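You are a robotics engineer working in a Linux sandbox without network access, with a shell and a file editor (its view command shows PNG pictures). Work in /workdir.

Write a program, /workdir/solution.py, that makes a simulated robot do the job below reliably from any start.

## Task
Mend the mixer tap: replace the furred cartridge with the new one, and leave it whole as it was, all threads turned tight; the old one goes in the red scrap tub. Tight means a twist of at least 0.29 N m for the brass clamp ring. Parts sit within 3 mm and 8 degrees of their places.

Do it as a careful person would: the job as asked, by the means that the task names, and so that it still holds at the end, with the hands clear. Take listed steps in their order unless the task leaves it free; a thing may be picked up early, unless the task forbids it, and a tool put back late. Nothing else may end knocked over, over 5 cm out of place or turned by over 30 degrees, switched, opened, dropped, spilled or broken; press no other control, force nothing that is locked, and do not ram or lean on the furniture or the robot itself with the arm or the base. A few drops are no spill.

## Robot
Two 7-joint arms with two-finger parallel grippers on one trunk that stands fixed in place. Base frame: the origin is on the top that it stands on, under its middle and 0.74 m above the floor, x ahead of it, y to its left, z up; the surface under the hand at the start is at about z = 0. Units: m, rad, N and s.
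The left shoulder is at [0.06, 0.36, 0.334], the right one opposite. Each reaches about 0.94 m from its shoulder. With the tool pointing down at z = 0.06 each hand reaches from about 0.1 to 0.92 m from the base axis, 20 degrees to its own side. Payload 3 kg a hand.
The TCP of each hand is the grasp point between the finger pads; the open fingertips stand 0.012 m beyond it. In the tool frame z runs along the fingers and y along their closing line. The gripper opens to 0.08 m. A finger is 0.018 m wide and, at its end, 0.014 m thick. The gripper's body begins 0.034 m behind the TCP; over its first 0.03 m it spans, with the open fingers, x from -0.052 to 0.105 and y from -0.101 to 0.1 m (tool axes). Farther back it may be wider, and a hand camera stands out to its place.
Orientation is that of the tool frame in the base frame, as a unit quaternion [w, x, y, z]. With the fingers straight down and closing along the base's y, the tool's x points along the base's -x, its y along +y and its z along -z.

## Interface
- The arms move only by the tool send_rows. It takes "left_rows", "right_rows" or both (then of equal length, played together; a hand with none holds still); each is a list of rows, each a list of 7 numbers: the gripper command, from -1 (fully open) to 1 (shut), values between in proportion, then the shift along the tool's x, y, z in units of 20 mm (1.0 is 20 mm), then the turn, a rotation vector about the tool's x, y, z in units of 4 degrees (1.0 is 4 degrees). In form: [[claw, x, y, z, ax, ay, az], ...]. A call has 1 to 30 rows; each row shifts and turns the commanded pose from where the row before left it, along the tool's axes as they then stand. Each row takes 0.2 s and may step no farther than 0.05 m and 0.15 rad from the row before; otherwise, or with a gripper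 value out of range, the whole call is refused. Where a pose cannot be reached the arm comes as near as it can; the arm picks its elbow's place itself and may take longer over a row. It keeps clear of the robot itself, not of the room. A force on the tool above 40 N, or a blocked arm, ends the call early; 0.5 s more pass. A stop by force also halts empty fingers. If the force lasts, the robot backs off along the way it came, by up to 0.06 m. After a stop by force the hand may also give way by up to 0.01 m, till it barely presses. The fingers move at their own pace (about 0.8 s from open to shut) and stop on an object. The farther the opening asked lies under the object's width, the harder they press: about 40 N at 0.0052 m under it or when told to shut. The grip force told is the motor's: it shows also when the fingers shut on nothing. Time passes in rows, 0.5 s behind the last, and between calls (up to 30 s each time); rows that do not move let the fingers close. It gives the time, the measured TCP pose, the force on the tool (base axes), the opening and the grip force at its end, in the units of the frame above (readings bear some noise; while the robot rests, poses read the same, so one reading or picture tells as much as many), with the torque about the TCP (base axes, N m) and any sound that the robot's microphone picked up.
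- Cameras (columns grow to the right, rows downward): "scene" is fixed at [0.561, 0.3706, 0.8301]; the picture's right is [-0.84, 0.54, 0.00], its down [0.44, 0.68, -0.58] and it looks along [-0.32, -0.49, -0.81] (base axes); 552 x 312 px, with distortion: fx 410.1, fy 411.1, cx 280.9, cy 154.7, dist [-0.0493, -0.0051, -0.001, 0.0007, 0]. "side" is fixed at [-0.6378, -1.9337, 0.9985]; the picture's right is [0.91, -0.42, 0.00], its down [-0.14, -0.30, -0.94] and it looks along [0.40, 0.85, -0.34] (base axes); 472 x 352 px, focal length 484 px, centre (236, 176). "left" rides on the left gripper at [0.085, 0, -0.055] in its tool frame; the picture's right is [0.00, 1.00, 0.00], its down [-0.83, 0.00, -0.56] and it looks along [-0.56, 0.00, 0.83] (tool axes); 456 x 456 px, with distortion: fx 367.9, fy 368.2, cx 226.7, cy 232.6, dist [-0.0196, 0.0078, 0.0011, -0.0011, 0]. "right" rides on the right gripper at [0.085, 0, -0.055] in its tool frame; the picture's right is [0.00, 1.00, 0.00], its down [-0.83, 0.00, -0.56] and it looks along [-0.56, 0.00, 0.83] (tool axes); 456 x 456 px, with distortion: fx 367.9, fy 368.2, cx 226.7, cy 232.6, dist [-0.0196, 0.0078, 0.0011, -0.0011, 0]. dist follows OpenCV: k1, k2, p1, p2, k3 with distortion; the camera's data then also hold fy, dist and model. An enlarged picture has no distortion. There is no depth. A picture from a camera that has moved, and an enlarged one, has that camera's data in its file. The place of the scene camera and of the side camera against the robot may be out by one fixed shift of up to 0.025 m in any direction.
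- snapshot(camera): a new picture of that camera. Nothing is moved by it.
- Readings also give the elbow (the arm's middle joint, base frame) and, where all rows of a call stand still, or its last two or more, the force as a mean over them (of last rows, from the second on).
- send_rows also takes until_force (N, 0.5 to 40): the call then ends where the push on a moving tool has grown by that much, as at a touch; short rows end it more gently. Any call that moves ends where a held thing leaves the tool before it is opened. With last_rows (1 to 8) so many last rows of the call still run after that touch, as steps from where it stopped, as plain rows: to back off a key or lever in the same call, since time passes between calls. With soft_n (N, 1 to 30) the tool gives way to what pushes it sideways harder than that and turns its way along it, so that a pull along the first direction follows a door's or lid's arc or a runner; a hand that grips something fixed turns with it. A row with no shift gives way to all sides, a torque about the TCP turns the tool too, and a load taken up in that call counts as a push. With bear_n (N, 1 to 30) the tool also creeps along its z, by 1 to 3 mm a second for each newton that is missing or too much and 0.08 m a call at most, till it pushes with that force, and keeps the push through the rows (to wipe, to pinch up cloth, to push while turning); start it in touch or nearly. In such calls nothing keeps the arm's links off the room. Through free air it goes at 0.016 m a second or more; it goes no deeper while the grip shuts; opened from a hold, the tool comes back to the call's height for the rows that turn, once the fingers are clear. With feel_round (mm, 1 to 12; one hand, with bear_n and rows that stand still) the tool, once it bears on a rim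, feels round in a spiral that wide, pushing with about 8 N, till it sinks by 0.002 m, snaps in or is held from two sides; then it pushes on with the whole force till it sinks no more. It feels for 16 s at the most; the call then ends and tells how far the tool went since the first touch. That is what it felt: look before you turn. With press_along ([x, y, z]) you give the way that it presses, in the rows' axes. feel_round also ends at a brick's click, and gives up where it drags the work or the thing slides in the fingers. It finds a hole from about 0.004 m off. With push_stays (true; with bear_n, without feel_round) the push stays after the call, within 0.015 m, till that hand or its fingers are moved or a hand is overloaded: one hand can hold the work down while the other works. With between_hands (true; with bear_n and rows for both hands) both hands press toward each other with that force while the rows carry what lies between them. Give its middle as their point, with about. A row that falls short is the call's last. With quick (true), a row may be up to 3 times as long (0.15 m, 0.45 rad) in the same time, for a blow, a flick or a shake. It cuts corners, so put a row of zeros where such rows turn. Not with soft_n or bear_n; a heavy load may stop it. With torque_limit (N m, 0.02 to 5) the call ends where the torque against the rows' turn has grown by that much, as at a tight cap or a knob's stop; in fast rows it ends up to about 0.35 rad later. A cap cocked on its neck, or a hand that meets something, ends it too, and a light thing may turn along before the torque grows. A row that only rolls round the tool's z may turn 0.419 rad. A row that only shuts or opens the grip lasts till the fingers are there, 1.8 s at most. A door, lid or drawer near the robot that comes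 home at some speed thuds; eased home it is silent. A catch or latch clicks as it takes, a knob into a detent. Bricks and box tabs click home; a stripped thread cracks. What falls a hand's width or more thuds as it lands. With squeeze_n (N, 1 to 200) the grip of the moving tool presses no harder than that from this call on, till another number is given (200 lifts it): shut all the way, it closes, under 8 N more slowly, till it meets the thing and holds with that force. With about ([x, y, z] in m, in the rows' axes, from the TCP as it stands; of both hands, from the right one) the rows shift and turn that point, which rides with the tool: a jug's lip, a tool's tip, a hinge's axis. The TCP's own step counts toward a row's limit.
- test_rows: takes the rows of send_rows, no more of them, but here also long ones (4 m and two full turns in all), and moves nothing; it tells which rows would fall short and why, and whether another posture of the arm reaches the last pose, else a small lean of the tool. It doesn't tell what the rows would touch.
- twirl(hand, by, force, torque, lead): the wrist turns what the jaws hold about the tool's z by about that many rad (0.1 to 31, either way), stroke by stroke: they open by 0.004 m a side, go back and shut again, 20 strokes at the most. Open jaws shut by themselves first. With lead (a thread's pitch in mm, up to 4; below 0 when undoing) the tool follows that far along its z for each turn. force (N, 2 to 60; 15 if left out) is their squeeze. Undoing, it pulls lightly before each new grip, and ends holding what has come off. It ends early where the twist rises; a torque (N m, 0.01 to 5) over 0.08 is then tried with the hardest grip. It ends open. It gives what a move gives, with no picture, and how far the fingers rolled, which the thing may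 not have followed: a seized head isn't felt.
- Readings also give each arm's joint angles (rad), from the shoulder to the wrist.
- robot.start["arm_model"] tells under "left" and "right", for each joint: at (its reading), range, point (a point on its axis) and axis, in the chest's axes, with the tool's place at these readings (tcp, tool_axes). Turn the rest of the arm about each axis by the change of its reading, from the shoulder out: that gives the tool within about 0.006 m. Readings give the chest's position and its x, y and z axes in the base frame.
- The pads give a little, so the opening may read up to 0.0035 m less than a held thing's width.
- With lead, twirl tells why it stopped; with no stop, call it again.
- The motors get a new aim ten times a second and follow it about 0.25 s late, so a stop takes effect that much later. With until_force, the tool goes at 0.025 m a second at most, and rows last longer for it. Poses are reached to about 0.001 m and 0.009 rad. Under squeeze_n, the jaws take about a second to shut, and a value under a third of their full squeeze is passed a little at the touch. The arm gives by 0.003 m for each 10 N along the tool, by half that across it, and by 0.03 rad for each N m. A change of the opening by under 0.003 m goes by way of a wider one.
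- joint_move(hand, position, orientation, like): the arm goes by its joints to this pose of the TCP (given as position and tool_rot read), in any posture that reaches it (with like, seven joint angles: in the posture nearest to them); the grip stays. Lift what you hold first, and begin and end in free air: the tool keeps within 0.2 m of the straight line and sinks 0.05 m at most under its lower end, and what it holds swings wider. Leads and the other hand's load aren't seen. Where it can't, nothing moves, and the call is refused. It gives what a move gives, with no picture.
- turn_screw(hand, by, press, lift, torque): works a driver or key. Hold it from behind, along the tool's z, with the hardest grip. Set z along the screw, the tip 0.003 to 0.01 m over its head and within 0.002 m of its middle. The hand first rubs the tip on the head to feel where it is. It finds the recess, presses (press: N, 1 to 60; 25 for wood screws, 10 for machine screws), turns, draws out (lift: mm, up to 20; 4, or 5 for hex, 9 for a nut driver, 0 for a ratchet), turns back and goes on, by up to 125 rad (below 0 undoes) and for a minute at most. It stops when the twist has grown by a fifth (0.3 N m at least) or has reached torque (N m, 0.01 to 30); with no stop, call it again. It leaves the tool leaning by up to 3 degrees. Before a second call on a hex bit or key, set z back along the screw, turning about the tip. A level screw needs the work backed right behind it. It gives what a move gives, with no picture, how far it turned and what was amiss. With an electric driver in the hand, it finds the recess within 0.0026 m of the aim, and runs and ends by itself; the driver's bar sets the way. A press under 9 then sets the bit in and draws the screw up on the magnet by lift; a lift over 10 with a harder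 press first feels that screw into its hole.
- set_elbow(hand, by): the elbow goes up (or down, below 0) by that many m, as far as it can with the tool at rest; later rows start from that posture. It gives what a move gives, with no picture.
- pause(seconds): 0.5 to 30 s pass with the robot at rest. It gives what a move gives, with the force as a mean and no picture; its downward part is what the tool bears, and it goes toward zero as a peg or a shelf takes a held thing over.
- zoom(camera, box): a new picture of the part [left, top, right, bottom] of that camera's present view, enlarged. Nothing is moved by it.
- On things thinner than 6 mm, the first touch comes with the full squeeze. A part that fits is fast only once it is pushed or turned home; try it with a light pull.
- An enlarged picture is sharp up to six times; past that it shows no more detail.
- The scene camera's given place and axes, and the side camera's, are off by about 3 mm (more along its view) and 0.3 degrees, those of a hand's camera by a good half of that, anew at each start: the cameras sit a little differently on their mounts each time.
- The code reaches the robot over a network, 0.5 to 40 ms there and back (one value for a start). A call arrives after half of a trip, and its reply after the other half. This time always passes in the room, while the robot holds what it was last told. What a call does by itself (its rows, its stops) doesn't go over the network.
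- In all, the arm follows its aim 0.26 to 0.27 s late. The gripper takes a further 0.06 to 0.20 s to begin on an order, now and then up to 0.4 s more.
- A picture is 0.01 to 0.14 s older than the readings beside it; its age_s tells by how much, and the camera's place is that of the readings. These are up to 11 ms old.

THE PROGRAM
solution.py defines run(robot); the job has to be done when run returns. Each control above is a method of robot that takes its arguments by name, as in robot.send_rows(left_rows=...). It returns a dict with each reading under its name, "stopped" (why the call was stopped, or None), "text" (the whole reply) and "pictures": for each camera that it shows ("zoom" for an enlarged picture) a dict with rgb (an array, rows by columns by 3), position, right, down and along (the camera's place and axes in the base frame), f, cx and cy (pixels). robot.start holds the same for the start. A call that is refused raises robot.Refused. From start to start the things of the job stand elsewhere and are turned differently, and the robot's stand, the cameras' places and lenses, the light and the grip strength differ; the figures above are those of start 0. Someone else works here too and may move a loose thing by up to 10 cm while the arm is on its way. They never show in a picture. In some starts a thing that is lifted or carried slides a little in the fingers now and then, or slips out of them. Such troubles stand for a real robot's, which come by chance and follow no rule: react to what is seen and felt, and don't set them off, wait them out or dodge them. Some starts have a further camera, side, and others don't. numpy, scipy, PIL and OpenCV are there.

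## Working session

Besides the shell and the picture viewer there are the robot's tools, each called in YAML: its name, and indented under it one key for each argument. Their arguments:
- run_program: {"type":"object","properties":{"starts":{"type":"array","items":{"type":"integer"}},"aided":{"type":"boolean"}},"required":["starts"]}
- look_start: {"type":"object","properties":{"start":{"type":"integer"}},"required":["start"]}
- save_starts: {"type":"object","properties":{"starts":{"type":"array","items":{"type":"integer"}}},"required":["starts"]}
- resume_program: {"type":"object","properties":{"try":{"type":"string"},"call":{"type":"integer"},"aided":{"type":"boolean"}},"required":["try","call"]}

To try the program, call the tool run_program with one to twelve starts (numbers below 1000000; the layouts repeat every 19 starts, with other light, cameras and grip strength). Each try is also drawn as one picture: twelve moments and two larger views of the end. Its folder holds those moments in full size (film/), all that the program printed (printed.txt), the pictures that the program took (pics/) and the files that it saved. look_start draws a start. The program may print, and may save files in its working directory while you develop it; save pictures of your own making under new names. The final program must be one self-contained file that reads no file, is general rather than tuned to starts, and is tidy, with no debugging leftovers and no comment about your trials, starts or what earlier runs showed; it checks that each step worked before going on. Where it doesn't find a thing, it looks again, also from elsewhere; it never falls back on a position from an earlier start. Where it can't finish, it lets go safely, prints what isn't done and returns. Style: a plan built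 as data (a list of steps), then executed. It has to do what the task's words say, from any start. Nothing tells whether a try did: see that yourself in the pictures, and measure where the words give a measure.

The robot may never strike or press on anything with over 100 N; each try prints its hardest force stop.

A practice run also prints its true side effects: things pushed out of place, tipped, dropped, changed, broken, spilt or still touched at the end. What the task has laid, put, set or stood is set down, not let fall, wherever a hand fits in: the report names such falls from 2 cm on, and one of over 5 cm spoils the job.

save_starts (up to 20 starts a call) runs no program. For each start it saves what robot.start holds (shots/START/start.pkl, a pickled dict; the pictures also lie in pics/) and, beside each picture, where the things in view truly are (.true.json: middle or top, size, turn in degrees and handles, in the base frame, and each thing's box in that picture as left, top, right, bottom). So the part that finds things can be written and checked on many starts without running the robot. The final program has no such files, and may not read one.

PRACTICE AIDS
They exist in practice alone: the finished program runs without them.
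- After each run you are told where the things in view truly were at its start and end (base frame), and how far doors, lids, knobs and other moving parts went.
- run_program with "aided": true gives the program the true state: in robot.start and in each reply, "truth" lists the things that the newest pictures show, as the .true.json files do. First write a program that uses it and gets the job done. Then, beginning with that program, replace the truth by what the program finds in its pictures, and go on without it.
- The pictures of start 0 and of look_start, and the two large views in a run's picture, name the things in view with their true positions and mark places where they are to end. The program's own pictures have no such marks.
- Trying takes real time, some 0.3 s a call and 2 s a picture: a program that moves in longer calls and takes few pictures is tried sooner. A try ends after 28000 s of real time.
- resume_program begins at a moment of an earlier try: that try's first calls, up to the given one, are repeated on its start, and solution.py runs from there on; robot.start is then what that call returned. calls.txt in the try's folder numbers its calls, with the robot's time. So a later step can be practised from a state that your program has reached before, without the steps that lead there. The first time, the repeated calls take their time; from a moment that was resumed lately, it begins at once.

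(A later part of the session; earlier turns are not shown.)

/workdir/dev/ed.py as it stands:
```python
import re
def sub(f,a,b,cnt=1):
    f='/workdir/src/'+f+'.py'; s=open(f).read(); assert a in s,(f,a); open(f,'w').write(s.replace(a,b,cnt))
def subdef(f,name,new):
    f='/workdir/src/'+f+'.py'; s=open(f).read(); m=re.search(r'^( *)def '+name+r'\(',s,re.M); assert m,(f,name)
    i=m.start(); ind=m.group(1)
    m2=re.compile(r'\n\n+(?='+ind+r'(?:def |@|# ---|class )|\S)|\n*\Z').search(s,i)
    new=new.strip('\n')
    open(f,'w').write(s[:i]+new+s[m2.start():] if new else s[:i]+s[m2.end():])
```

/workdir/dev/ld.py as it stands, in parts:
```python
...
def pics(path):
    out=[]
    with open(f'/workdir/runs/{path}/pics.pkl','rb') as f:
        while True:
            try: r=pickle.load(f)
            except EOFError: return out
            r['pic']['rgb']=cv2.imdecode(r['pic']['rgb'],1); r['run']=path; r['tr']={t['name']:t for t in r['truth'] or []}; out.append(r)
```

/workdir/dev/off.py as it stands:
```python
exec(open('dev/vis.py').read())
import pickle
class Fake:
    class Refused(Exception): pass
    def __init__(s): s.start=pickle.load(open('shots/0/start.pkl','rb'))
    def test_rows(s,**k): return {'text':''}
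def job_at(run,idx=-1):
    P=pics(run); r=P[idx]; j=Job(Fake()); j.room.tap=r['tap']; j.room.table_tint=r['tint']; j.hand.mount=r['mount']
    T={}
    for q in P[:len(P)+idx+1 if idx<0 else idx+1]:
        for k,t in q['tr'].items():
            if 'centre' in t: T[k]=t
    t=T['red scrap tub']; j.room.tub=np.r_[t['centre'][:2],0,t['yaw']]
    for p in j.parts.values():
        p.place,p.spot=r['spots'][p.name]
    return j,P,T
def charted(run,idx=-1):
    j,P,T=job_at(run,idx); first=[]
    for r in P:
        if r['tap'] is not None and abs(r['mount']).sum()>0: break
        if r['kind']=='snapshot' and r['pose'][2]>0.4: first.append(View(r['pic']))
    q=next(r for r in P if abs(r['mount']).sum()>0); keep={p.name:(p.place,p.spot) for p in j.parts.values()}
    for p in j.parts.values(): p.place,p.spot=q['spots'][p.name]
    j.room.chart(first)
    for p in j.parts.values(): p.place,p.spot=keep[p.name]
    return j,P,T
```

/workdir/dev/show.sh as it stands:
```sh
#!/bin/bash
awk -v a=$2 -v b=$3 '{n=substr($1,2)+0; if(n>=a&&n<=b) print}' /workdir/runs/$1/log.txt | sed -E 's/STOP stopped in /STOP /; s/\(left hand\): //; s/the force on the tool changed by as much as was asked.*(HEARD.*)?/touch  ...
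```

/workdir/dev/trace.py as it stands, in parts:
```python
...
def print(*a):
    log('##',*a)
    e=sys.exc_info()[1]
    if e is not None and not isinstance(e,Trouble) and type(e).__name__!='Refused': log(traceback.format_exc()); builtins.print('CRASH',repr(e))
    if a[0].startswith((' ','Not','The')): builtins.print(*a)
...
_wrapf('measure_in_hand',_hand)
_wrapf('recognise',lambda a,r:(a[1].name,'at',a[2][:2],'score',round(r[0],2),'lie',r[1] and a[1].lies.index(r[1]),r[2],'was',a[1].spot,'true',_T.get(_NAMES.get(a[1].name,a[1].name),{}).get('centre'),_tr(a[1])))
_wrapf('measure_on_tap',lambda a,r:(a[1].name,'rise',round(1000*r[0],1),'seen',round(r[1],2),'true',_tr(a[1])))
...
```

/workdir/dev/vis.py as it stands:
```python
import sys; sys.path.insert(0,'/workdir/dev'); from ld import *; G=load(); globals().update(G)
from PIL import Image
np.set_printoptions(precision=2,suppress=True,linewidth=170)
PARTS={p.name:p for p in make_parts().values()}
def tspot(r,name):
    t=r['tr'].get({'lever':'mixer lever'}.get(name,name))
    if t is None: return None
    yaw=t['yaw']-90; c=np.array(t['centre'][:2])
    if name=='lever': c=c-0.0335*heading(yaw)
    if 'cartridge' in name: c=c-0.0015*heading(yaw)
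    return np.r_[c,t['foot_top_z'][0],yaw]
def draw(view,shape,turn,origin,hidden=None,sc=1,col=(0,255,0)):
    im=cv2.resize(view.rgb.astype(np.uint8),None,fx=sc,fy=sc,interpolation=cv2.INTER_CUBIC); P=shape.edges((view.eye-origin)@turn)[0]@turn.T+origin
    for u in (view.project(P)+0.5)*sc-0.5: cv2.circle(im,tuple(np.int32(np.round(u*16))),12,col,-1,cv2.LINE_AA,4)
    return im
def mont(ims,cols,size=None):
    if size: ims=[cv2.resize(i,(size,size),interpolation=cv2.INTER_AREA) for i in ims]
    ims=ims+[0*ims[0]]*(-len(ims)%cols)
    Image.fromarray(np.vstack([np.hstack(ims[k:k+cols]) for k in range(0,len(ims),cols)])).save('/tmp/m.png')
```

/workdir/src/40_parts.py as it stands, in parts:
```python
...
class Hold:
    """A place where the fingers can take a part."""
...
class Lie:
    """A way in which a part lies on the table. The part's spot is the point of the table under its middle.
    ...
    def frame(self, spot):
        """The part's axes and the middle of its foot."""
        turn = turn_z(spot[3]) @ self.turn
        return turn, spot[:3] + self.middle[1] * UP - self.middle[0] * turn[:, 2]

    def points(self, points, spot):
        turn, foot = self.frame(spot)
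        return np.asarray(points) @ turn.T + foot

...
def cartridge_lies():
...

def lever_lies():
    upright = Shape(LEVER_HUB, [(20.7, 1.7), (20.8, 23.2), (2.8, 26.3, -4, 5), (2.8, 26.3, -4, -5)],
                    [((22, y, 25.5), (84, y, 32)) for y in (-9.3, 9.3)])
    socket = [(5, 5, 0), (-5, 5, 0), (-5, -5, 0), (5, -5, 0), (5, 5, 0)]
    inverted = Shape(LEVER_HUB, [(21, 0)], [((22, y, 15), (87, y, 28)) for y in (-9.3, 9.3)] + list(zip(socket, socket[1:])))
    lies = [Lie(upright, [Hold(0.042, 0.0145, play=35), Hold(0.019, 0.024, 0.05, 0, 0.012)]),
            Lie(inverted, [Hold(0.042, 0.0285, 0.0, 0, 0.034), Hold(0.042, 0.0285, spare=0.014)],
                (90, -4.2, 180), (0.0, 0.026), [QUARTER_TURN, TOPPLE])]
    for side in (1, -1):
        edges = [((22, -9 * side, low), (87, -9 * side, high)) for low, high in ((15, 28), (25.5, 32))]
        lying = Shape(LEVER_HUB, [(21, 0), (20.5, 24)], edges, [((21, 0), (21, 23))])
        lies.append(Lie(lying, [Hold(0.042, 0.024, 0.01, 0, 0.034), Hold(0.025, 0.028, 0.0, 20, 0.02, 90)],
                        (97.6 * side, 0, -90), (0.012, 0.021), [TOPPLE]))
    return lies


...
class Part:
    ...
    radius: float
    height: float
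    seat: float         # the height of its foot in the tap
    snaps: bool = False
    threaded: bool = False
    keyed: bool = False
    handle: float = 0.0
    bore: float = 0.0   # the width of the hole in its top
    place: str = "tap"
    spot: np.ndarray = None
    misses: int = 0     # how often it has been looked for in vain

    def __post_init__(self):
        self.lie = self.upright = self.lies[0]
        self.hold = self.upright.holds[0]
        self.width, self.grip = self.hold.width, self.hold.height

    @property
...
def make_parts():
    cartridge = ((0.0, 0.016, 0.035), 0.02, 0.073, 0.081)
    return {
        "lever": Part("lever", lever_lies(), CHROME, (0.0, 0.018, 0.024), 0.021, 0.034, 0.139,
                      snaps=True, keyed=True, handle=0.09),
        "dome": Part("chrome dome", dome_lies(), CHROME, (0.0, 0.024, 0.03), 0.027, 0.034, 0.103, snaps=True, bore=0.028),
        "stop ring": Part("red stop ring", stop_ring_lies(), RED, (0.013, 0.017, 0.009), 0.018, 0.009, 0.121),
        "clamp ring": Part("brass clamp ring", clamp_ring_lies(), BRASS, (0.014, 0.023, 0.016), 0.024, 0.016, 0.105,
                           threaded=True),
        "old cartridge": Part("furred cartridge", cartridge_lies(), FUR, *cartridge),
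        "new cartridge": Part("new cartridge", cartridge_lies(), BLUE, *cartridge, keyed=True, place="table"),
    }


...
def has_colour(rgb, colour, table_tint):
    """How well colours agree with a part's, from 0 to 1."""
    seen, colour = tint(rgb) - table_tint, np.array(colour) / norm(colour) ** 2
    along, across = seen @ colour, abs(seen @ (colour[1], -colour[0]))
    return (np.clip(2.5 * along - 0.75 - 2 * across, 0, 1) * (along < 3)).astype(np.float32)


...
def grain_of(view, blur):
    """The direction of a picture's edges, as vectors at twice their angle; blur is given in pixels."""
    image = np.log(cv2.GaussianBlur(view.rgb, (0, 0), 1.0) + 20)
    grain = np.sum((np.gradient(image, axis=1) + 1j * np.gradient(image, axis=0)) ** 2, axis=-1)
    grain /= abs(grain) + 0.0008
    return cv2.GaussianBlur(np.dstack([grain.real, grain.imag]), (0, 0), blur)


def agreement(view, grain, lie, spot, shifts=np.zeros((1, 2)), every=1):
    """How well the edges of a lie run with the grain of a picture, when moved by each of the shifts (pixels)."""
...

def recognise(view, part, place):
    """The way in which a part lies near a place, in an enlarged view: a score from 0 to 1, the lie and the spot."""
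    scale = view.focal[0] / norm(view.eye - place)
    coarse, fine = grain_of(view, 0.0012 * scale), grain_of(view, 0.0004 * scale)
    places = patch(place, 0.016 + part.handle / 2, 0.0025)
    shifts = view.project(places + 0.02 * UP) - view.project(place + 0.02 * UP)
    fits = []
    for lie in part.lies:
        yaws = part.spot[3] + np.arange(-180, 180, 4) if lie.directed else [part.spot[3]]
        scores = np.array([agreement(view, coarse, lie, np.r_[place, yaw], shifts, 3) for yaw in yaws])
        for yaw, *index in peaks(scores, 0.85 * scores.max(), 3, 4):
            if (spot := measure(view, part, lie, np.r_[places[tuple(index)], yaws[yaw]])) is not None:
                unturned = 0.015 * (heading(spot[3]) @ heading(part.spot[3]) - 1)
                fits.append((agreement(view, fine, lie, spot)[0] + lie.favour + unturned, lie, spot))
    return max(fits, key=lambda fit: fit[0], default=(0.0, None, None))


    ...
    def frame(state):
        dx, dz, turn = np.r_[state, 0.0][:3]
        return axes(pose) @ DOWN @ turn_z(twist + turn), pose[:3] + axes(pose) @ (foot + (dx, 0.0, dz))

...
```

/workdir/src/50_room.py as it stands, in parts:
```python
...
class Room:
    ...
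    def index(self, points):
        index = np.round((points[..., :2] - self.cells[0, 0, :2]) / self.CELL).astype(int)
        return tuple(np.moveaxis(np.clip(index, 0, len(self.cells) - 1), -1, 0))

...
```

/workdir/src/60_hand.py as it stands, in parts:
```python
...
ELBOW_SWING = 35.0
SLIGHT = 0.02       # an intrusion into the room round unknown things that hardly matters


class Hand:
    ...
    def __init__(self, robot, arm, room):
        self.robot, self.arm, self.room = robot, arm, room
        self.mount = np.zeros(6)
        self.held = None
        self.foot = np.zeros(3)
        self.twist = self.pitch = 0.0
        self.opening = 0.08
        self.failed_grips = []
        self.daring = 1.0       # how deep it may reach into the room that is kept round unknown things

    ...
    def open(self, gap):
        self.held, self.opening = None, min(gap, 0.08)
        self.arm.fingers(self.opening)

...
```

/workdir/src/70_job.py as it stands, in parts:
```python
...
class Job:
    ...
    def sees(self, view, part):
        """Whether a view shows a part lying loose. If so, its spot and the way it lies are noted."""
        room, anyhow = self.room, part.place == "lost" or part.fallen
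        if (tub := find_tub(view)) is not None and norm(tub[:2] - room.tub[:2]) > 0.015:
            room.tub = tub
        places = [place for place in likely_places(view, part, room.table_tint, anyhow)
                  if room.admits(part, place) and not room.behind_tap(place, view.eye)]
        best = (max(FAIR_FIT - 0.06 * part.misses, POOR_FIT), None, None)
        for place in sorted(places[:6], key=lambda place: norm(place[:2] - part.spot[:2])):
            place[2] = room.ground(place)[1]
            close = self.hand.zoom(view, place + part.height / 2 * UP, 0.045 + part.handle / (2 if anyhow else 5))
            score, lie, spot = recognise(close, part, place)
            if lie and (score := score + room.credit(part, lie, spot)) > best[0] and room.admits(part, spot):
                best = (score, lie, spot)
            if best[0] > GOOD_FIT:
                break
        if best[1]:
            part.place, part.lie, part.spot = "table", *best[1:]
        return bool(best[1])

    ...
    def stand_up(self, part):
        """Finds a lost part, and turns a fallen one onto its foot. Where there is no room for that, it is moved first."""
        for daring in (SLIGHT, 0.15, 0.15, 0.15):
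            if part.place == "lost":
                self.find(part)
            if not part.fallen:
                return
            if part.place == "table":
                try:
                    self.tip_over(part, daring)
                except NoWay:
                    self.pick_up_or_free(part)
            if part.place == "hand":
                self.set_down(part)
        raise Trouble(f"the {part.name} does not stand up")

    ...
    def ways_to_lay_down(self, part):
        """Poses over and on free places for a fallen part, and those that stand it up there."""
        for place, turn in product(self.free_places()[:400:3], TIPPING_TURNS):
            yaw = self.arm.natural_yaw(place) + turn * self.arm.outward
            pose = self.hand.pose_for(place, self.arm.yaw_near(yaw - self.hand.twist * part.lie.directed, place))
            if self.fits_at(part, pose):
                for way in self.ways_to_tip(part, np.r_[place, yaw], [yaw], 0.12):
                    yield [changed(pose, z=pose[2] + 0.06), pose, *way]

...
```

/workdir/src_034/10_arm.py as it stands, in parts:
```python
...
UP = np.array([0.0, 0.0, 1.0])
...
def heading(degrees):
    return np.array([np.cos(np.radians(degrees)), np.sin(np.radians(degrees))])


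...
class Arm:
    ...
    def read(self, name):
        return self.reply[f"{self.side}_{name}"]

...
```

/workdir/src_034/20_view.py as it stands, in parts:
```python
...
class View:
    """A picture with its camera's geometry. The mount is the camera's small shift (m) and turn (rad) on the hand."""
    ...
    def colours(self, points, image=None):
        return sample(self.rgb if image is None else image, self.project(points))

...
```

View /tmp/m.png

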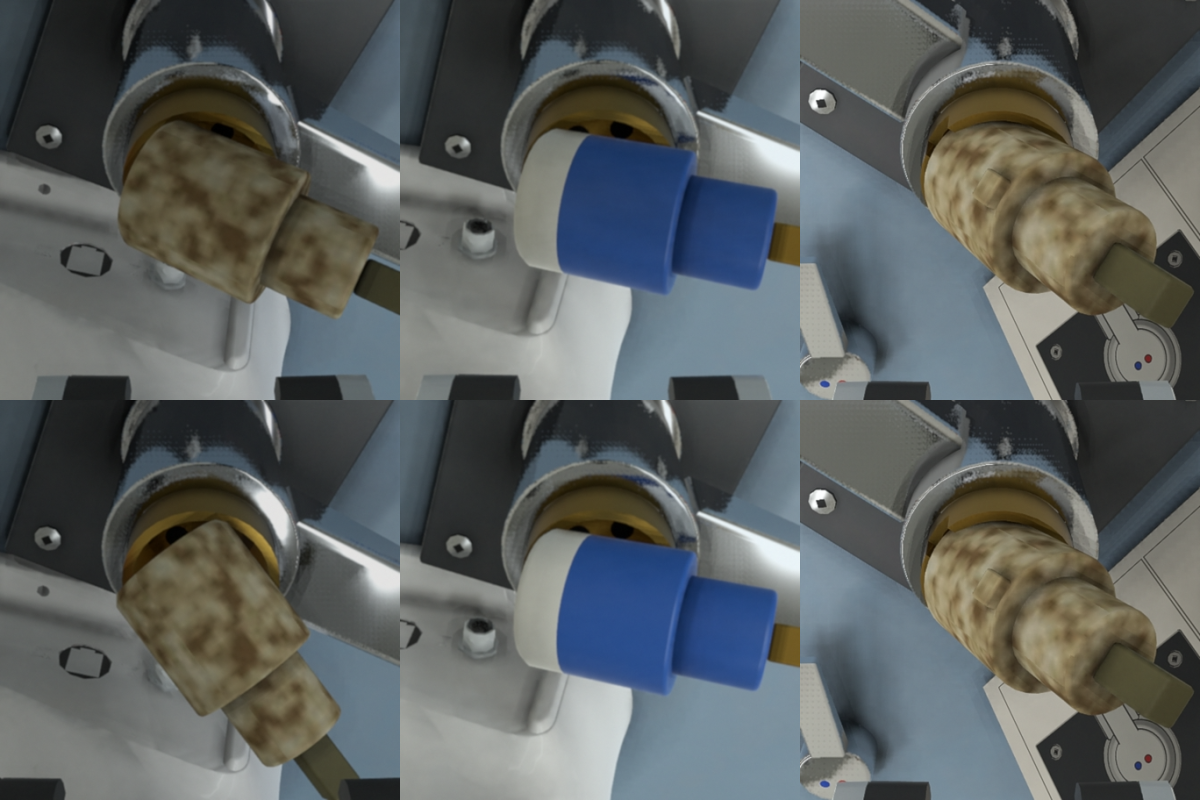

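View /workdir/runs/037_start41/film.png

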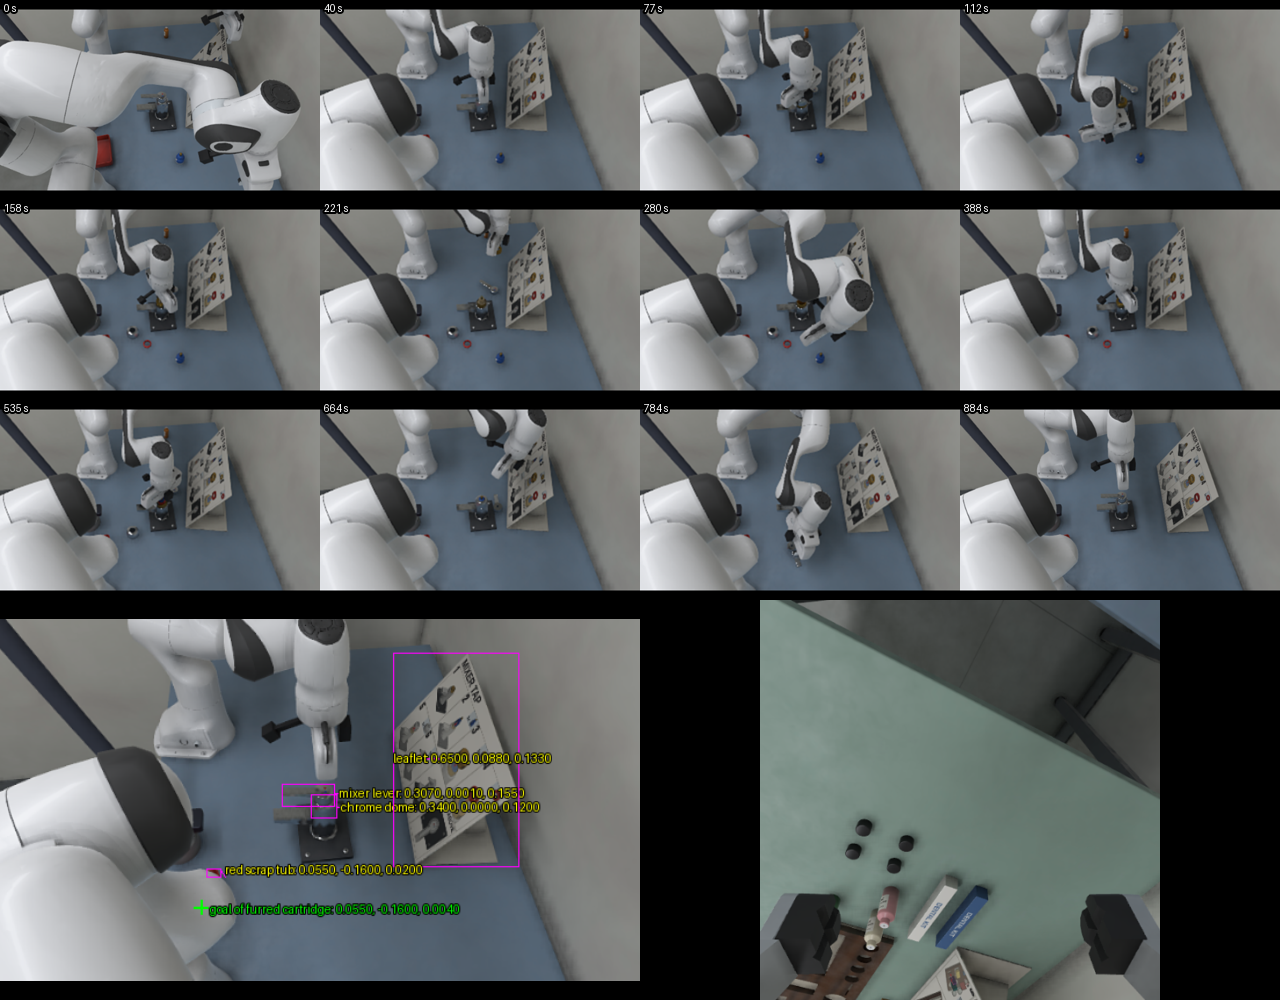

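```bash
cd /workdir && dev/show.sh 037_start41 484 600 210 | grep -v "test:" | grep -v find_tub | grep -v "send 2 "| head -100; cat > /tmp/v.py <<'EOF'
exec(open('dev/off.py').read())
for run in ('037_start41','037_start12'):
  last=None
  for r in pics(run):
    t=r['tr'].get('leaflet')
    if t and t['centre']!=last: last=t['centre']; print(run,r['n'],r['tag'],t)
EOF
python3 /tmp/v.py
```

```text
[484 592s] send 1 [0.4196 0.1402 0.0513] [-41.9 0.2 0.4] F [-0.2, 0.1, 0.9] T -0.02 gap 0.0656 
[485 594s] send 8 {'until_force': 4} [0.419 0.1417 0.0147] [-41.9 0.2 0.4] F [-0.8, 0.5, 0.2] T 0.0 gap 0.0656 
[486 595s] send 1 [0.4188 0.1418 0.0136] [-41.9 0.2 0.4] F [0.5, 0.6, 0.1] T 0.02 gap 0.0656 
[487 596s] send 1 [0.4197 0.1408 0.0136] [-42.1 -0.3 -0. ] F [-0.3, -0.4, -0.2] T 0.01 gap 0.0656 
[488 597s] send 1 fingers [0.4197 0.1407 0.0137] [-41.9 0.1 -0.1] F [0.09, -0.07, 0.38] T -0.01 gap 0.0414 ('gf', 30.0) 
[489 598s] send 3 [0.42 0.1397 0.0263] [-41.9 -0.1 -0.2] F [-0.1, -0.4, -0.9] T -0.01 gap 0.0414 
[490 600s] send 3 [0.4199 0.14 0.0642] [-41.8 0. -0.3] F [-0.3, 0.3, -1.1] T -0.02 gap 0.0414 
[492 602s] send 10 [0.3864 0.0833 0.2004] [-23.5 -0.1 0. ] F [-0.1, 0.6, -0.7] T 0.01 gap 0.0 STOP row 8 the held thing left the tool; the commanded pose is now the measured one q[-1.3 0.4 1.9 2.6 -0.5 0.7 0.7]
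[493 603s] send 4 [0.3867 0.0839 0.2004] [-23.7 -0.1 0. ] F [0.04, 0.0, -0.06] T 0.01 gap 0.0 
[493 603s] ## the lever has left the fingers
[494 604s] send 1 fingers [0.3867 0.084 0.2003] [-23.7 -0.1 0. ] F [-0.02, 0.0, -0.06] T 0.0 gap 0.0419 
[496 605s] send 1 {'until_force': 20} [0.3868 0.084 0.2004] [-23.7 -0.1 0. ] F [0.0, -0.6, -0.1] T 0.01 gap 0.0419 
[498 607s] send 7 [0.3969 0.0765 0.2789] [-40.6 19.1 -0.1] F [-0.6, -0.4, -0.3] T 0.02 gap 0.0419 q[-1. 0.3 1.8 2.2 -0.3 1.3 0.2] 
[501 608s] recognise lever at [0.3716 0.0628] score 0.72 lie 1 [0.4234 0.0511 0.012 2.0175] was [ 0.3872 0.0837 0. 155.9508] true [0.425, 0.084, 0.012] (array([ 0.4232, 0.1175, -0.008 , -87. ]), 176)
[502 616s] send 1 fingers [0.3968 0.0764 0.2789] [-40.3 19. 0.1] F [0.01, -0.24, 0.22] T -0.02 gap 0.0758 
[503 617s] send 1 fingers [0.3968 0.0764 0.2789] [-40.3 19. 0.1] F [0.2, 0.19, -0.15] T 0.02 gap 0.0758 
[504 618s] send 1 fingers [0.3968 0.0764 0.2789] [-40.3 19. 0.1] F [-0.13, -0.38, 0.03] T -0.05 gap 0.0758 
[505 619s] send 1 fingers [0.3968 0.0764 0.2788] [-40.3 19. 0.1] F [0.05, 0.26, 0.05] T 0.01 gap 0.0557 
[507 620s] send 5 [0.4239 0.0523 0.2784] [-10.2 -0. -0.2] F [0.7, -0.5, 0.3] T 0.0 gap 0.0557 q[-1.3 0.3 2. 2.4 -0.4 1. 0.8] 
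[508 622s] send 7 [0.4242 0.052 0.1089] [-10.4 0.1 -0.1] F [-0.3, 1.2, 0.2] T -0.02 gap 0.0557 q[-1.4 -0.4 2.2 2.4 0.6 0.6 0.1] 
[511 623s] recognise lever at [0.4284 0.0537] score 0.89 lie 1 [0.4271 0.049 0. 2.3231] was [0.4234 0.0511 0.012 2.0175] true [0.425, 0.084, 0.012] (array([ 0.4232, 0.1175, -0.008 , -87. ]), 176)
[512 631s] send 1 fingers [0.4238 0.0507 0.1093] [-10.6 0.1 -0.2] F [-0.19, -0.2, -0.11] T 0.0 gap 0.0758 
[513 632s] send 1 fingers [0.4238 0.0507 0.1092] [-10.6 0.1 -0.2] F [0.37, -0.2, 0.02] T 0.02 gap 0.056 
[515 633s] send 3 [0.4264 0.0499 0.1499] [-10.4 0.1 -0.1] F [0.6, -0.1, -0.3] T 0.01 gap 0.056 
[516 634s] send 3 [0.4264 0.0497 0.0967] [-10.6 0.1 -0.2] F [0.1, -0.6, -1.1] T 0.03 gap 0.056 
[519 635s] recognise lever at [0.4335 0.0507] score 0.84 lie 1 [0.4274 0.0491 0. 2.3231] was [0.4271 0.049 0. 2.3231] true [0.425, 0.084, 0.012] (array([ 0.4232, 0.1175, -0.008 , -87. ]), 176)
[520 644s] send 11 {'until_force': 4} [0.4277 0.0494 0.0454] [-10.4 0.1 -0.2] F [-0.6, 0.3, 0.0] T -0.01 gap 0.056 
[521 646s] send 4 {'until_force': 4} [0.4271 0.0496 0.0303] [-10.6 0.1 -0.2] F [-0.4, -0.6, 0.3] T 0.0 gap 0.056 
[522 647s] send 1 [0.4281 0.0494 0.0278] [-10.6 0.1 -0.1] F [-0.5, 0.3, 0.4] T 0.02 gap 0.056 
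[523 648s] send 1 fingers [0.4281 0.0494 0.0279] [-10.6 0.1 -0.2] F [0.11, 0.06, 0.36] T -0.01 gap 0.0418 ('gf', 29.5) 
[524 650s] send 3 [0.4268 0.0488 0.0402] [-10.6 -0. -0.1] F [-1.0, -0.2, -0.3] T -0.01 gap 0.0 STOP row 3 the held thing left the tool; the commanded pose is now the measured one 
[525 652s] send 4 [0.4268 0.0489 0.0402] [-10.4 -0. -0.1] F [-0.21, -0.22, 0.59] T -0.03 gap 0.0 
[525 652s] ## the lever has left the fingers
[526 653s] send 1 fingers [0.4268 0.0489 0.0401] [-10.6 -0. -0.1] F [-0.21, -0.1, 0.09] T 0.0 gap 0.0424 
[528 659s] send 30 {'until_force': 20} [0.4264 0.049 0.1898] [-10.6 -0. -0.2] F [0.4, 0.9, -0.6] T 0.02 gap 0.0424 
[531 662s] send 8 [0.4357 0.0412 0.2801] [-40.4 18.9 -0.4] F [-0.9, 0.1, -0.8] T -0.02 gap 0.0424 q[-0.5 0.3 1.3 2.1 -0.2 1.4 0.2] 
[534 663s] recognise lever at [0.4242 0.0312] score 0.77 lie 1 [ 0.4208 0.0289 0. -3.0904] was [0.4262 0.049 0. 2.4374] true [0.422, 0.064, 0.012] (array([ 0.4232, 0.0975, -0.008 , -92. ]), 176)
[535 671s] send 1 fingers [0.4353 0.0409 0.2799] [-40.1 19.2 -0.1] F [0.07, -0.14, -0.09] T 0.01 gap 0.0764 
[536 672s] send 1 fingers [0.4353 0.0409 0.2799] [-40.1 19.2 -0.1] F [-0.04, 0.11, 0.23] T -0.04 gap 0.0764 
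[537 673s] send 1 fingers [0.4353 0.0409 0.2799] [-40.1 19.2 -0.1] F [0.19, -0.05, -0.21] T 0.0 gap 0.0764 
[538 674s] send 1 fingers [0.4353 0.0409 0.2799] [-40.1 19.2 -0.1] F [-0.23, 0.03, -0.01] T -0.01 gap 0.0564 
[539 676s] send 1 fingers [0.4353 0.041 0.2799] [-40.1 19.2 -0.1] F [-0.06, 0.07, 0.1] T -0.03 gap 0.0766 
[540 677s] send 1 fingers [0.4353 0.0411 0.2798] [-40.3 19. -0.5] F [-0.21, 0.11, 0.16] T 0.0 gap 0.0564 
[541 678s] send 1 fingers [0.4353 0.0411 0.2799] [-40.3 19. -0.5] F [-0.2, -0.04, -0.14] T 0.01 gap 0.0763 
[542 679s] send 1 fingers [0.4353 0.0411 0.2799] [-40.3 19. -0.5] F [0.09, 0.34, -0.01] T -0.02 gap 0.0564 
[544 684s] send 18 [0.4206 0.0292 0.2797] [-172.5 -0. 0.1] F [-0.3, -0.7, 1.0] T -0.01 gap 0.0564 q[-0.9 0.7 1.8 2.3 -0.8 1.2 -1.7] 
[545 690s] send 30 {'until_force': 4} [0.4198 0.0288 0.1337] [-172.4 -0.1 0.1] F [-0.3, -1.2, -0.2] T -0.01 gap 0.0564 
[546 692s] send 7 {'until_force': 4} [0.4206 0.0286 0.0978] [-172.4 -0. 0.1] F [-0.6, 0.7, 0.1] T 0.04 gap 0.0564 
[549 693s] recognise lever at [0.4217 0.0269] score 0.75 lie 1 [ 0.4197 0.0287 0. -3.6349] was [ 0.4208 0.0289 0. -3.0904] true [0.422, 0.064, 0.012] (array([ 0.4232, 0.0975, -0.008 , -92. ]), 176)
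[550 701s] send 11 {'until_force': 4} [0.4191 0.0291 0.0471] [-173.1 -0.1 0.1] F [0.1, -0.2, -0.6] T 0.04 gap 0.0564 
[551 702s] send 1 [0.4201 0.0293 0.0459] [-173. -0.1 0.1] F [-0.7, 0.4, 0.6] T -0.01 gap 0.0564 
[552 703s] send 4 {'until_force': 4} [0.42 0.029 0.0405] [-173. -0.1 0.1] F [-0.8, -0.3, -0.4] T 0.01 gap 0.0564 STOP row 3 touch 
[552 703s] ## the fingers did not get round the lever
[553 704s] send 1 fingers [0.42 0.0281 0.0403] [-173. -0.1 0.1] F [-0.2, 0.05, -0.16] T 0.01 gap 0.0684 
[555 711s] send 30 {'until_force': 20} [0.4197 0.0282 0.1906] [-173.1 -0. 0.1] F [0.1, 0.2, 0.1] T -0.01 gap 0.0684 
[557 712s] send 1 fingers [0.4194 0.0287 0.2008] [-173. -0.1 0.1] F [0.03, 0.0, 0.0] T 0.01 gap 0.0765 
[558 713s] send 1 fingers [0.4194 0.0287 0.2008] [-173. -0.1 0.1] F [-0.01, 0.06, 0.1] T 0.01 gap 0.0765 
[559 714s] send 1 fingers [0.4194 0.0287 0.2008] [-173. -0.1 0.1] F [-0.09, 0.11, -0.33] T 0.01 gap 0.0765 
[560 715s] send 1 fingers [0.4194 0.0287 0.2008] [-173. -0.1 0.1] F [0.15, 0.15, -0.03] T 0.0 gap 0.0563 
[561 716s] send 1 fingers [0.4194 0.0287 0.2008] [-173. -0.1 0.1] F [-0.16, -0.2, 0.07] T -0.01 gap 0.0764 
[562 717s] send 1 fingers [0.4194 0.0287 0.2007] [-173. -0.1 0.1] F [0.01, -0.24, -0.17] T 0.01 gap 0.0562 
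[563 718s] send 1 fingers [0.4194 0.0287 0.2007] [-173. -0.1 0.1] F [0.03, -0.11, 0.22] T 0.0 gap 0.0764 
[564 719s] send 1 fingers [0.4194 0.0287 0.2007] [-173. -0.1 0.1] F [-0.56, 0.29, -0.18] T 0.0 gap 0.0564 
[565 720s] send 1 fingers [0.4194 0.0287 0.2006] [-173. -0.1 0.1] F [0.05, -0.04, -0.19] T -0.01 gap 0.0765 
[567 726s] send 24 [0.4685 0.0238 0.202 ] [-3.6 44.7 0.2] F [0.1, -0.1, 1.2] T 0.0 gap 0.0765 q[-0.1 0.7 0.8 1.7 -0. 1.6 0.7] 
[568 732s] send 25 {'until_force': 4} [0.4688 0.0241 0.0775] [-3.8 44.7 0. ] F [0.0, 0.0, 0.7] T 0.0 gap 0.0765 
[571 732s] recognise lever at [0.4245 0.0289] score 0.84 lie 1 [ 0.421 0.0295 0. -3.2182] was [ 0.4197 0.0287 0. -3.6349] true [0.422, 0.064, 0.012] (array([ 0.4232, 0.0975, -0.008 , -92. ]), 176)
[572 742s] send 11 {'until_force': 4} [0.4336 0.0285 0.0406] [-3.4 44.8 0.1] F [0.6, -0.2, 0.4] T 0.02 gap 0.0765 
[573 743s] send 4 {'until_force': 4} [0.424 0.029 0.0306] [-3.4 44.8 0.1] F [0.5, -0.3, 0.3] T 0.04 gap 0.0765 
[574 744s] send 1 [0.4225 0.0286 0.0289] [-3.4 44.8 0.1] F [-0.6, 0.8, 0.0] T 0.01 gap 0.0765 
[575 745s] send 1 [0.4214 0.0295 0.0287] [-2.8 44.8 0.1] F [-0.2, 0.8, -0.6] T 0.01 gap 0.0765 
[576 747s] send 1 fingers [0.4217 0.0296 0.029 ] [-2.8 44.8 0.2] F [-0.21, 0.08, 0.64] T -0.03 gap 0.0411 ('gf', 29.4) 
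[577 748s] send 3 [0.4288 0.0291 0.0363] [-2.8 44.7 0.2] F [-0.3, 0.2, -1.0] T 0.01 gap 0.0411 
[578 749s] send 3 [0.4569 0.0278 0.0635] [-2.8 44.8 0.2] F [0.5, 0.0, -0.7] T -0.05 gap 0.0411 
[581 758s] send 30 [ 0.2409 -0.1 0.1499] [-121.4 0.1 0.1] F [-0.1, -0.4, -0.9] T 0.01 gap 0.0411 q[-0.1 0.6 1.3 2.4 -0.8 0.8 -0.4] 
[582 762s] send 12 [ 0.2806 -0.1596 0.1505] [-166.4 44.7 0.1] F [0.5, 0.1, -1.1] T 0.0 gap 0.0411 q[ 0.5 0.6 0.9 2.1 -1.4 1.3 -0.7] 
[583 763s] send 3 [ 0.2791 -0.1596 0.0886] [-166.5 44.9 0.1] F [0.6, 0.8, 0.4] T 0.0 gap 0.0411 
[584 765s] send 11 {'until_force': 3.0} [ 0.2804 -0.161 0.0349] [-166.5 44.9 0. ] F [0.4, 0.0, -0.9] T 0.03 gap 0.0411 
[585 767s] send 29 {'until_force': 3.0} [ 0.2797 -0.16 0.0291] [-166.2 44.8 0.2] F [0.4, 0.6, 0.4] T -0.01 gap 0.0411 STOP row 6 touch 
[586 768s] send 1 fingers [ 0.2798 -0.16 0.0291] [-166.2 44.8 0.2] F [-0.16, 0.03, 0.01] T -0.03 gap 0.0601 
[587 770s] send 3 [ 0.2803 -0.1603 0.0412] [-166.2 44.8 0.2] F [0.5, 0.6, -0.4] T -0.02 gap 0.0601 
[588 771s] send 3 [ 0.279 -0.16 0.0784] [-166.2 44.8 0.2] F [-0.6, 0.3, -0.1] T -0.01 gap 0.0601 
[589 772s] send 1 fingers [ 0.2785 -0.1607 0.0782] [-166.2 44.8 0.2] F [-0.21, -0.03, 0.09] T 0.01 gap 0.0762 
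[591 775s] send 13 [ 0.3172 -0.1505 0.1504] [-166.9 -24.9 -0.3] F [-0.1, -0.1, -0.6] T -0.05 gap 0.0762 q[-0.1 1. 1.3 2. -0.7 1. -1.5] 
[595 777s] recognise lever at [ 0.2793 -0.1588] score 0.75 lie 1 [ 0.2786 -0.1602 0. -166.6351] was [ 0.2804 -0.1599 0. -166.7074] true [0.289, -0.193, 0.012] (array([ 0.2971, -0.2255, -0.008 , -256. ]), 176)
[596 784s] send 3 [ 0.2838 -0.1592 0.0448] [-166.7 -24.8 -0.5] F [-0.4, 0.9, -0.2] T -0.04 gap 0.0762 
[597 785s] send 1 [ 0.2864 -0.1584 0.0446] [-166.5 -25. 0.2] F [-0.5, 0.7, 0.3] T 0.01 gap 0.0762 
[598 786s] send 4 {'until_force': 4} [ 0.2801 -0.1603 0.0289] [-166.6 -25. 0.2] F [-0.1, 0.0, 0.6] T -0.02 gap 0.0762 
[599 787s] send 1 [ 0.2791 -0.1603 0.0275] [-166.6 -25. 0.2] F [0.7, -0.6, 0.1] T -0.01 gap 0.0762 
[600 788s] send 1 [ 0.2793 -0.1603 0.0285] [-166.5 -25. 0.2] F [0.1, 0.3, 0.3] T 0.01 gap 0.0762 
037_start41 13  {'name': 'leaflet', 'centre': [0.579, 0.107, 0.133], 'size': [0.42, 0.193, 0.265], 'yaw': -102.0, 'tilt': 0, 'foot_top_z': [0.0, 0.265]}
037_start41 500 find lever {'name': 'leaflet', 'centre': [0.582, 0.106, 0.133], 'size': [0.42, 0.193, 0.265], 'yaw': -102.0, 'tilt': 0, 'foot_top_z': [0.0, 0.265]}
037_start41 570 pick_up lever {'name': 'leaflet', 'centre': [0.65, 0.088, 0.133], 'size': [0.42, 0.193, 0.265], 'yaw': -95.0, 'tilt': 0, 'foot_top_z': [0.0, 0.265]}
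037_start12 13  {'name': 'leaflet', 'centre': [0.589, 0.084, 0.133], 'size': [0.42, 0.193, 0.265], 'yaw': -104.0, 'tilt': 0, 'foot_top_z': [0.0, 0.265]}
037_start12 327 tip_over new cartridge {'name': 'leaflet', 'centre': [0.597, 0.083, 0.133], 'size': [0.42, 0.193, 0.265], 'yaw': -102.0, 'tilt': 0, 'foot_top_z': [0.0, 0.265]}
```

```bash
cd /workdir && python3 - <<'EOF'
exec(open('dev/ed.py').read())
sub('60_hand','SLIGHT = 0.02       # an intrusion into the room round unknown things that hardly matters\n','SLIGHT, DEEPEST = 0.02, 0.09        # intrusions into the room that is kept round unknown things\n')
sub('60_hand','self.daring = 1.0       #','self.daring = DEEPEST   #')
sub('70_job','(SLIGHT, 0.15, 0.15, 0.15)','(SLIGHT, DEEPEST, DEEPEST, DEEPEST)')
sub('70_job','[yaw], 0.12):','[yaw], DEEPEST - SLIGHT):')
sub('40_parts','''def lever_lies():''','''def cartridge_leans():
    """The ways in which a cartridge rests askew in the mouth of the tap, on the edge of its foot."""
    leans = []
    for tilt, width, along in ((30, 0.024, 0.05), (42, 0.024, 0.05), (54, 0.034, 0.027), (66, 0.034, 0.024), (78, 0.034, 0.024)):
        cos, sin = heading(tilt)
        hold = Hold(width, along * cos + 0.017 * sin + 0.004, (0.033 - along) * sin, 25)
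        leans.append(Lie(cartridge_lies()[1].shape, [hold], (0, 0, -tilt), (0.033, 0.033 * cos + 0.017 * sin)))
    return leans


def lever_lies():''')
sub('40_parts','''    place: str = "tap"
''','''    leans: tuple = ()   # the ways in which it can rest askew on the tap
    place: str = "tap"
''')
sub('40_parts','''FUR, *cartridge),''','''FUR, *cartridge, leans=leans),''')
sub('40_parts','''BLUE, *cartridge, keyed=True, place="table"),''','''BLUE, *cartridge, leans=leans, keyed=True, place="table"),''')
sub('40_parts','''    cartridge = ((0.0, 0.016, 0.035), 0.02, 0.073, 0.081)
''','''    cartridge, leans = ((0.0, 0.016, 0.035), 0.02, 0.073, 0.081), cartridge_leans()
''')
sub('40_parts','''def recognise(view, part, place):
    """The way in which a part lies near a place, in an enlarged view: a score from 0 to 1, the lie and the spot."""''','''def recognise(view, part, lies, place):
    """In which of the given ways a part lies near a place, in an enlarged view: a score from 0 to 1, the lie, the spot."""''')
sub('40_parts','    for lie in part.lies:\n        yaws','    for lie in lies:\n        yaws')
sub('70_job','recognise(close, part, place)','recognise(close, part, part.lies, place)')
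s=open('dev/trace.py').read()
s=s.replace("'at',a[2][:2],'score',round(r[0],2),'lie',r[1] and a[1].lies.index(r[1])","'at',a[3][:2],'score',round(r[0],2),'lie',r[1] and (a[1].lies+list(a[1].leans)).index(r[1])")
open('dev/trace.py','w').write(s)
EOF
cat > /tmp/v.py <<'EOF'
exec(open('dev/off.py').read())
import glob,time
ims=[]
for d in sorted(glob.glob('runs/03[5-7]_*')):
    P=[r for r in pics(d[5:]) if r['kind']=='zoom' and r['tag'].startswith('sees_on_tap') and 'cartridge' in r['tag']]
    for r in P[:2]:
        p=PARTS[r['tag'][12:]]; p.spot=r['tap'].copy(); v=View(r['pic'],r['mount']); t0=time.time()
        sc,lie,spot=recognise(v,p,p.leans,r['tap'][:3]+0.103*UP); t=r['tr'].get(p.name)
        up=agreement(v,grain_of(v,0.0004*v.focal[0]/0.17),p.upright,r['tap']+(0,0,0.081,0))[0]
        print(d,p.name,round(sc,2),lie.angles[2],1000*(spot[:3]-r['tap'][:3]),spot[3].round(),'upright',round(up,2),'colour',has_colour(v.colours(lie.points([(0,0,z) for z in np.linspace(0.012,0.055,20)],spot)),p.colour,r['tint']).mean().round(2),'true',t and (t['centre'],t['tilt']),round(time.time()-t0,1))
        if sc>0.4 or (t and t['tilt']>5 and t['centre'][2]>0.1): ims.append(draw(v,lie.shape,*lie.frame(spot)))
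mont(ims[:12],4,300)
EOF
python3 /tmp/v.py
```

```text
runs/035_start30 new cartridge 0.45 -30 [  4.04  14.75 103.  ] -77.0 upright 0.58 colour 1.0 true ([0.012, -0.15, 0.117], 0) 7.4
runs/035_start33 furred cartridge 0.39 -42 [-11.04  13.86 103.  ] -42.0 upright 0.17 colour 0.5 true None 5.1
runs/035_start33 furred cartridge 0.43 -42 [-10.99  13.06 103.  ] -56.0 upright 0.17 colour 0.42 true None 5.4
runs/035_start4 new cartridge 0.37 -30 [ 16.4   13.21 103.  ] -111.0 upright 0.6 colour 1.0 true ([0.012, -0.2, 0.117], 0) 5.8
runs/035_start42 new cartridge 0.4 -30 [ 17.7   11.88 103.  ] -111.0 upright 0.63 colour 1.0 true ([0.011, -0.2, 0.117], 0) 5.0
runs/036_start33 new cartridge 0.37 -54 [  9.02   3.44 103.  ] -194.0 upright 0.64 colour 0.55 true ([0.339, 0.0, 0.117], 0) 4.4
runs/036_start36 new cartridge 0.3 -30 [-15.42  17.12 103.  ] -55.0 upright 0.58 colour 1.0 true ([0.289, 0.15, 0.117], 0) 5.3
runs/036_start39 new cartridge 0.23 -54 [ -5.86  -3.3  103.  ] 78.0 upright 0.62 colour 0.65 true ([0.061, -0.201, 0.117], 0) 4.8
runs/037_start12 new cartridge 0.46 -30 [-11.12  13.47 103.  ] -69.0 upright 0.16 colour 0.0 true ([0.422, -0.033, 0.019], 90) 6.7
runs/037_start12 new cartridge 0.38 -30 [-11.89   8.91 103.  ] -74.0 upright 0.62 colour 1.0 true ([0.339, 0.0, 0.117], 0) 7.6
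runs/037_start16 furred cartridge 0.48 -30 [  5.79   8.95 103.  ] -124.0 upright 0.22 colour 1.0 true ([0.346, 0.011, 0.142], 31) 6.8
runs/037_start20 new cartridge 0.39 -66 [ 16.58   3.28 103.  ] -159.0 upright 0.19 colour 1.0 true ([0.079, -0.195, 0.134], 73) 6.8
runs/037_start20 new cartridge 0.44 -66 [ 16.41   3.31 103.  ] -159.0 upright 0.2 colour 1.0 true ([0.079, -0.195, 0.134], 73) 6.4
runs/037_start23 furred cartridge 0.34 -30 [-11.08  17.54 103.  ] -86.0 upright 0.16 colour 1.0 true ([0.03, -0.196, 0.135], 64) 6.6
runs/037_start23 furred cartridge 0.44 -66 [ 15.61  -7.94 103.  ] 156.0 upright 0.21 colour 1.0 true ([0.029, -0.209, 0.136], 62) 6.2
runs/037_start27 new cartridge 0.38 -30 [ -9.73  11.74 103.  ] -90.0 upright 0.62 colour 1.0 true ([0.011, -0.151, 0.117], 0) 7.9
runs/037_start41 new cartridge 0.3 -30 [ -6.55  13.13 103.  ] -37.0 upright 0.6 colour 1.0 true ([0.338, 0.0, 0.117], 0) 7.5
```

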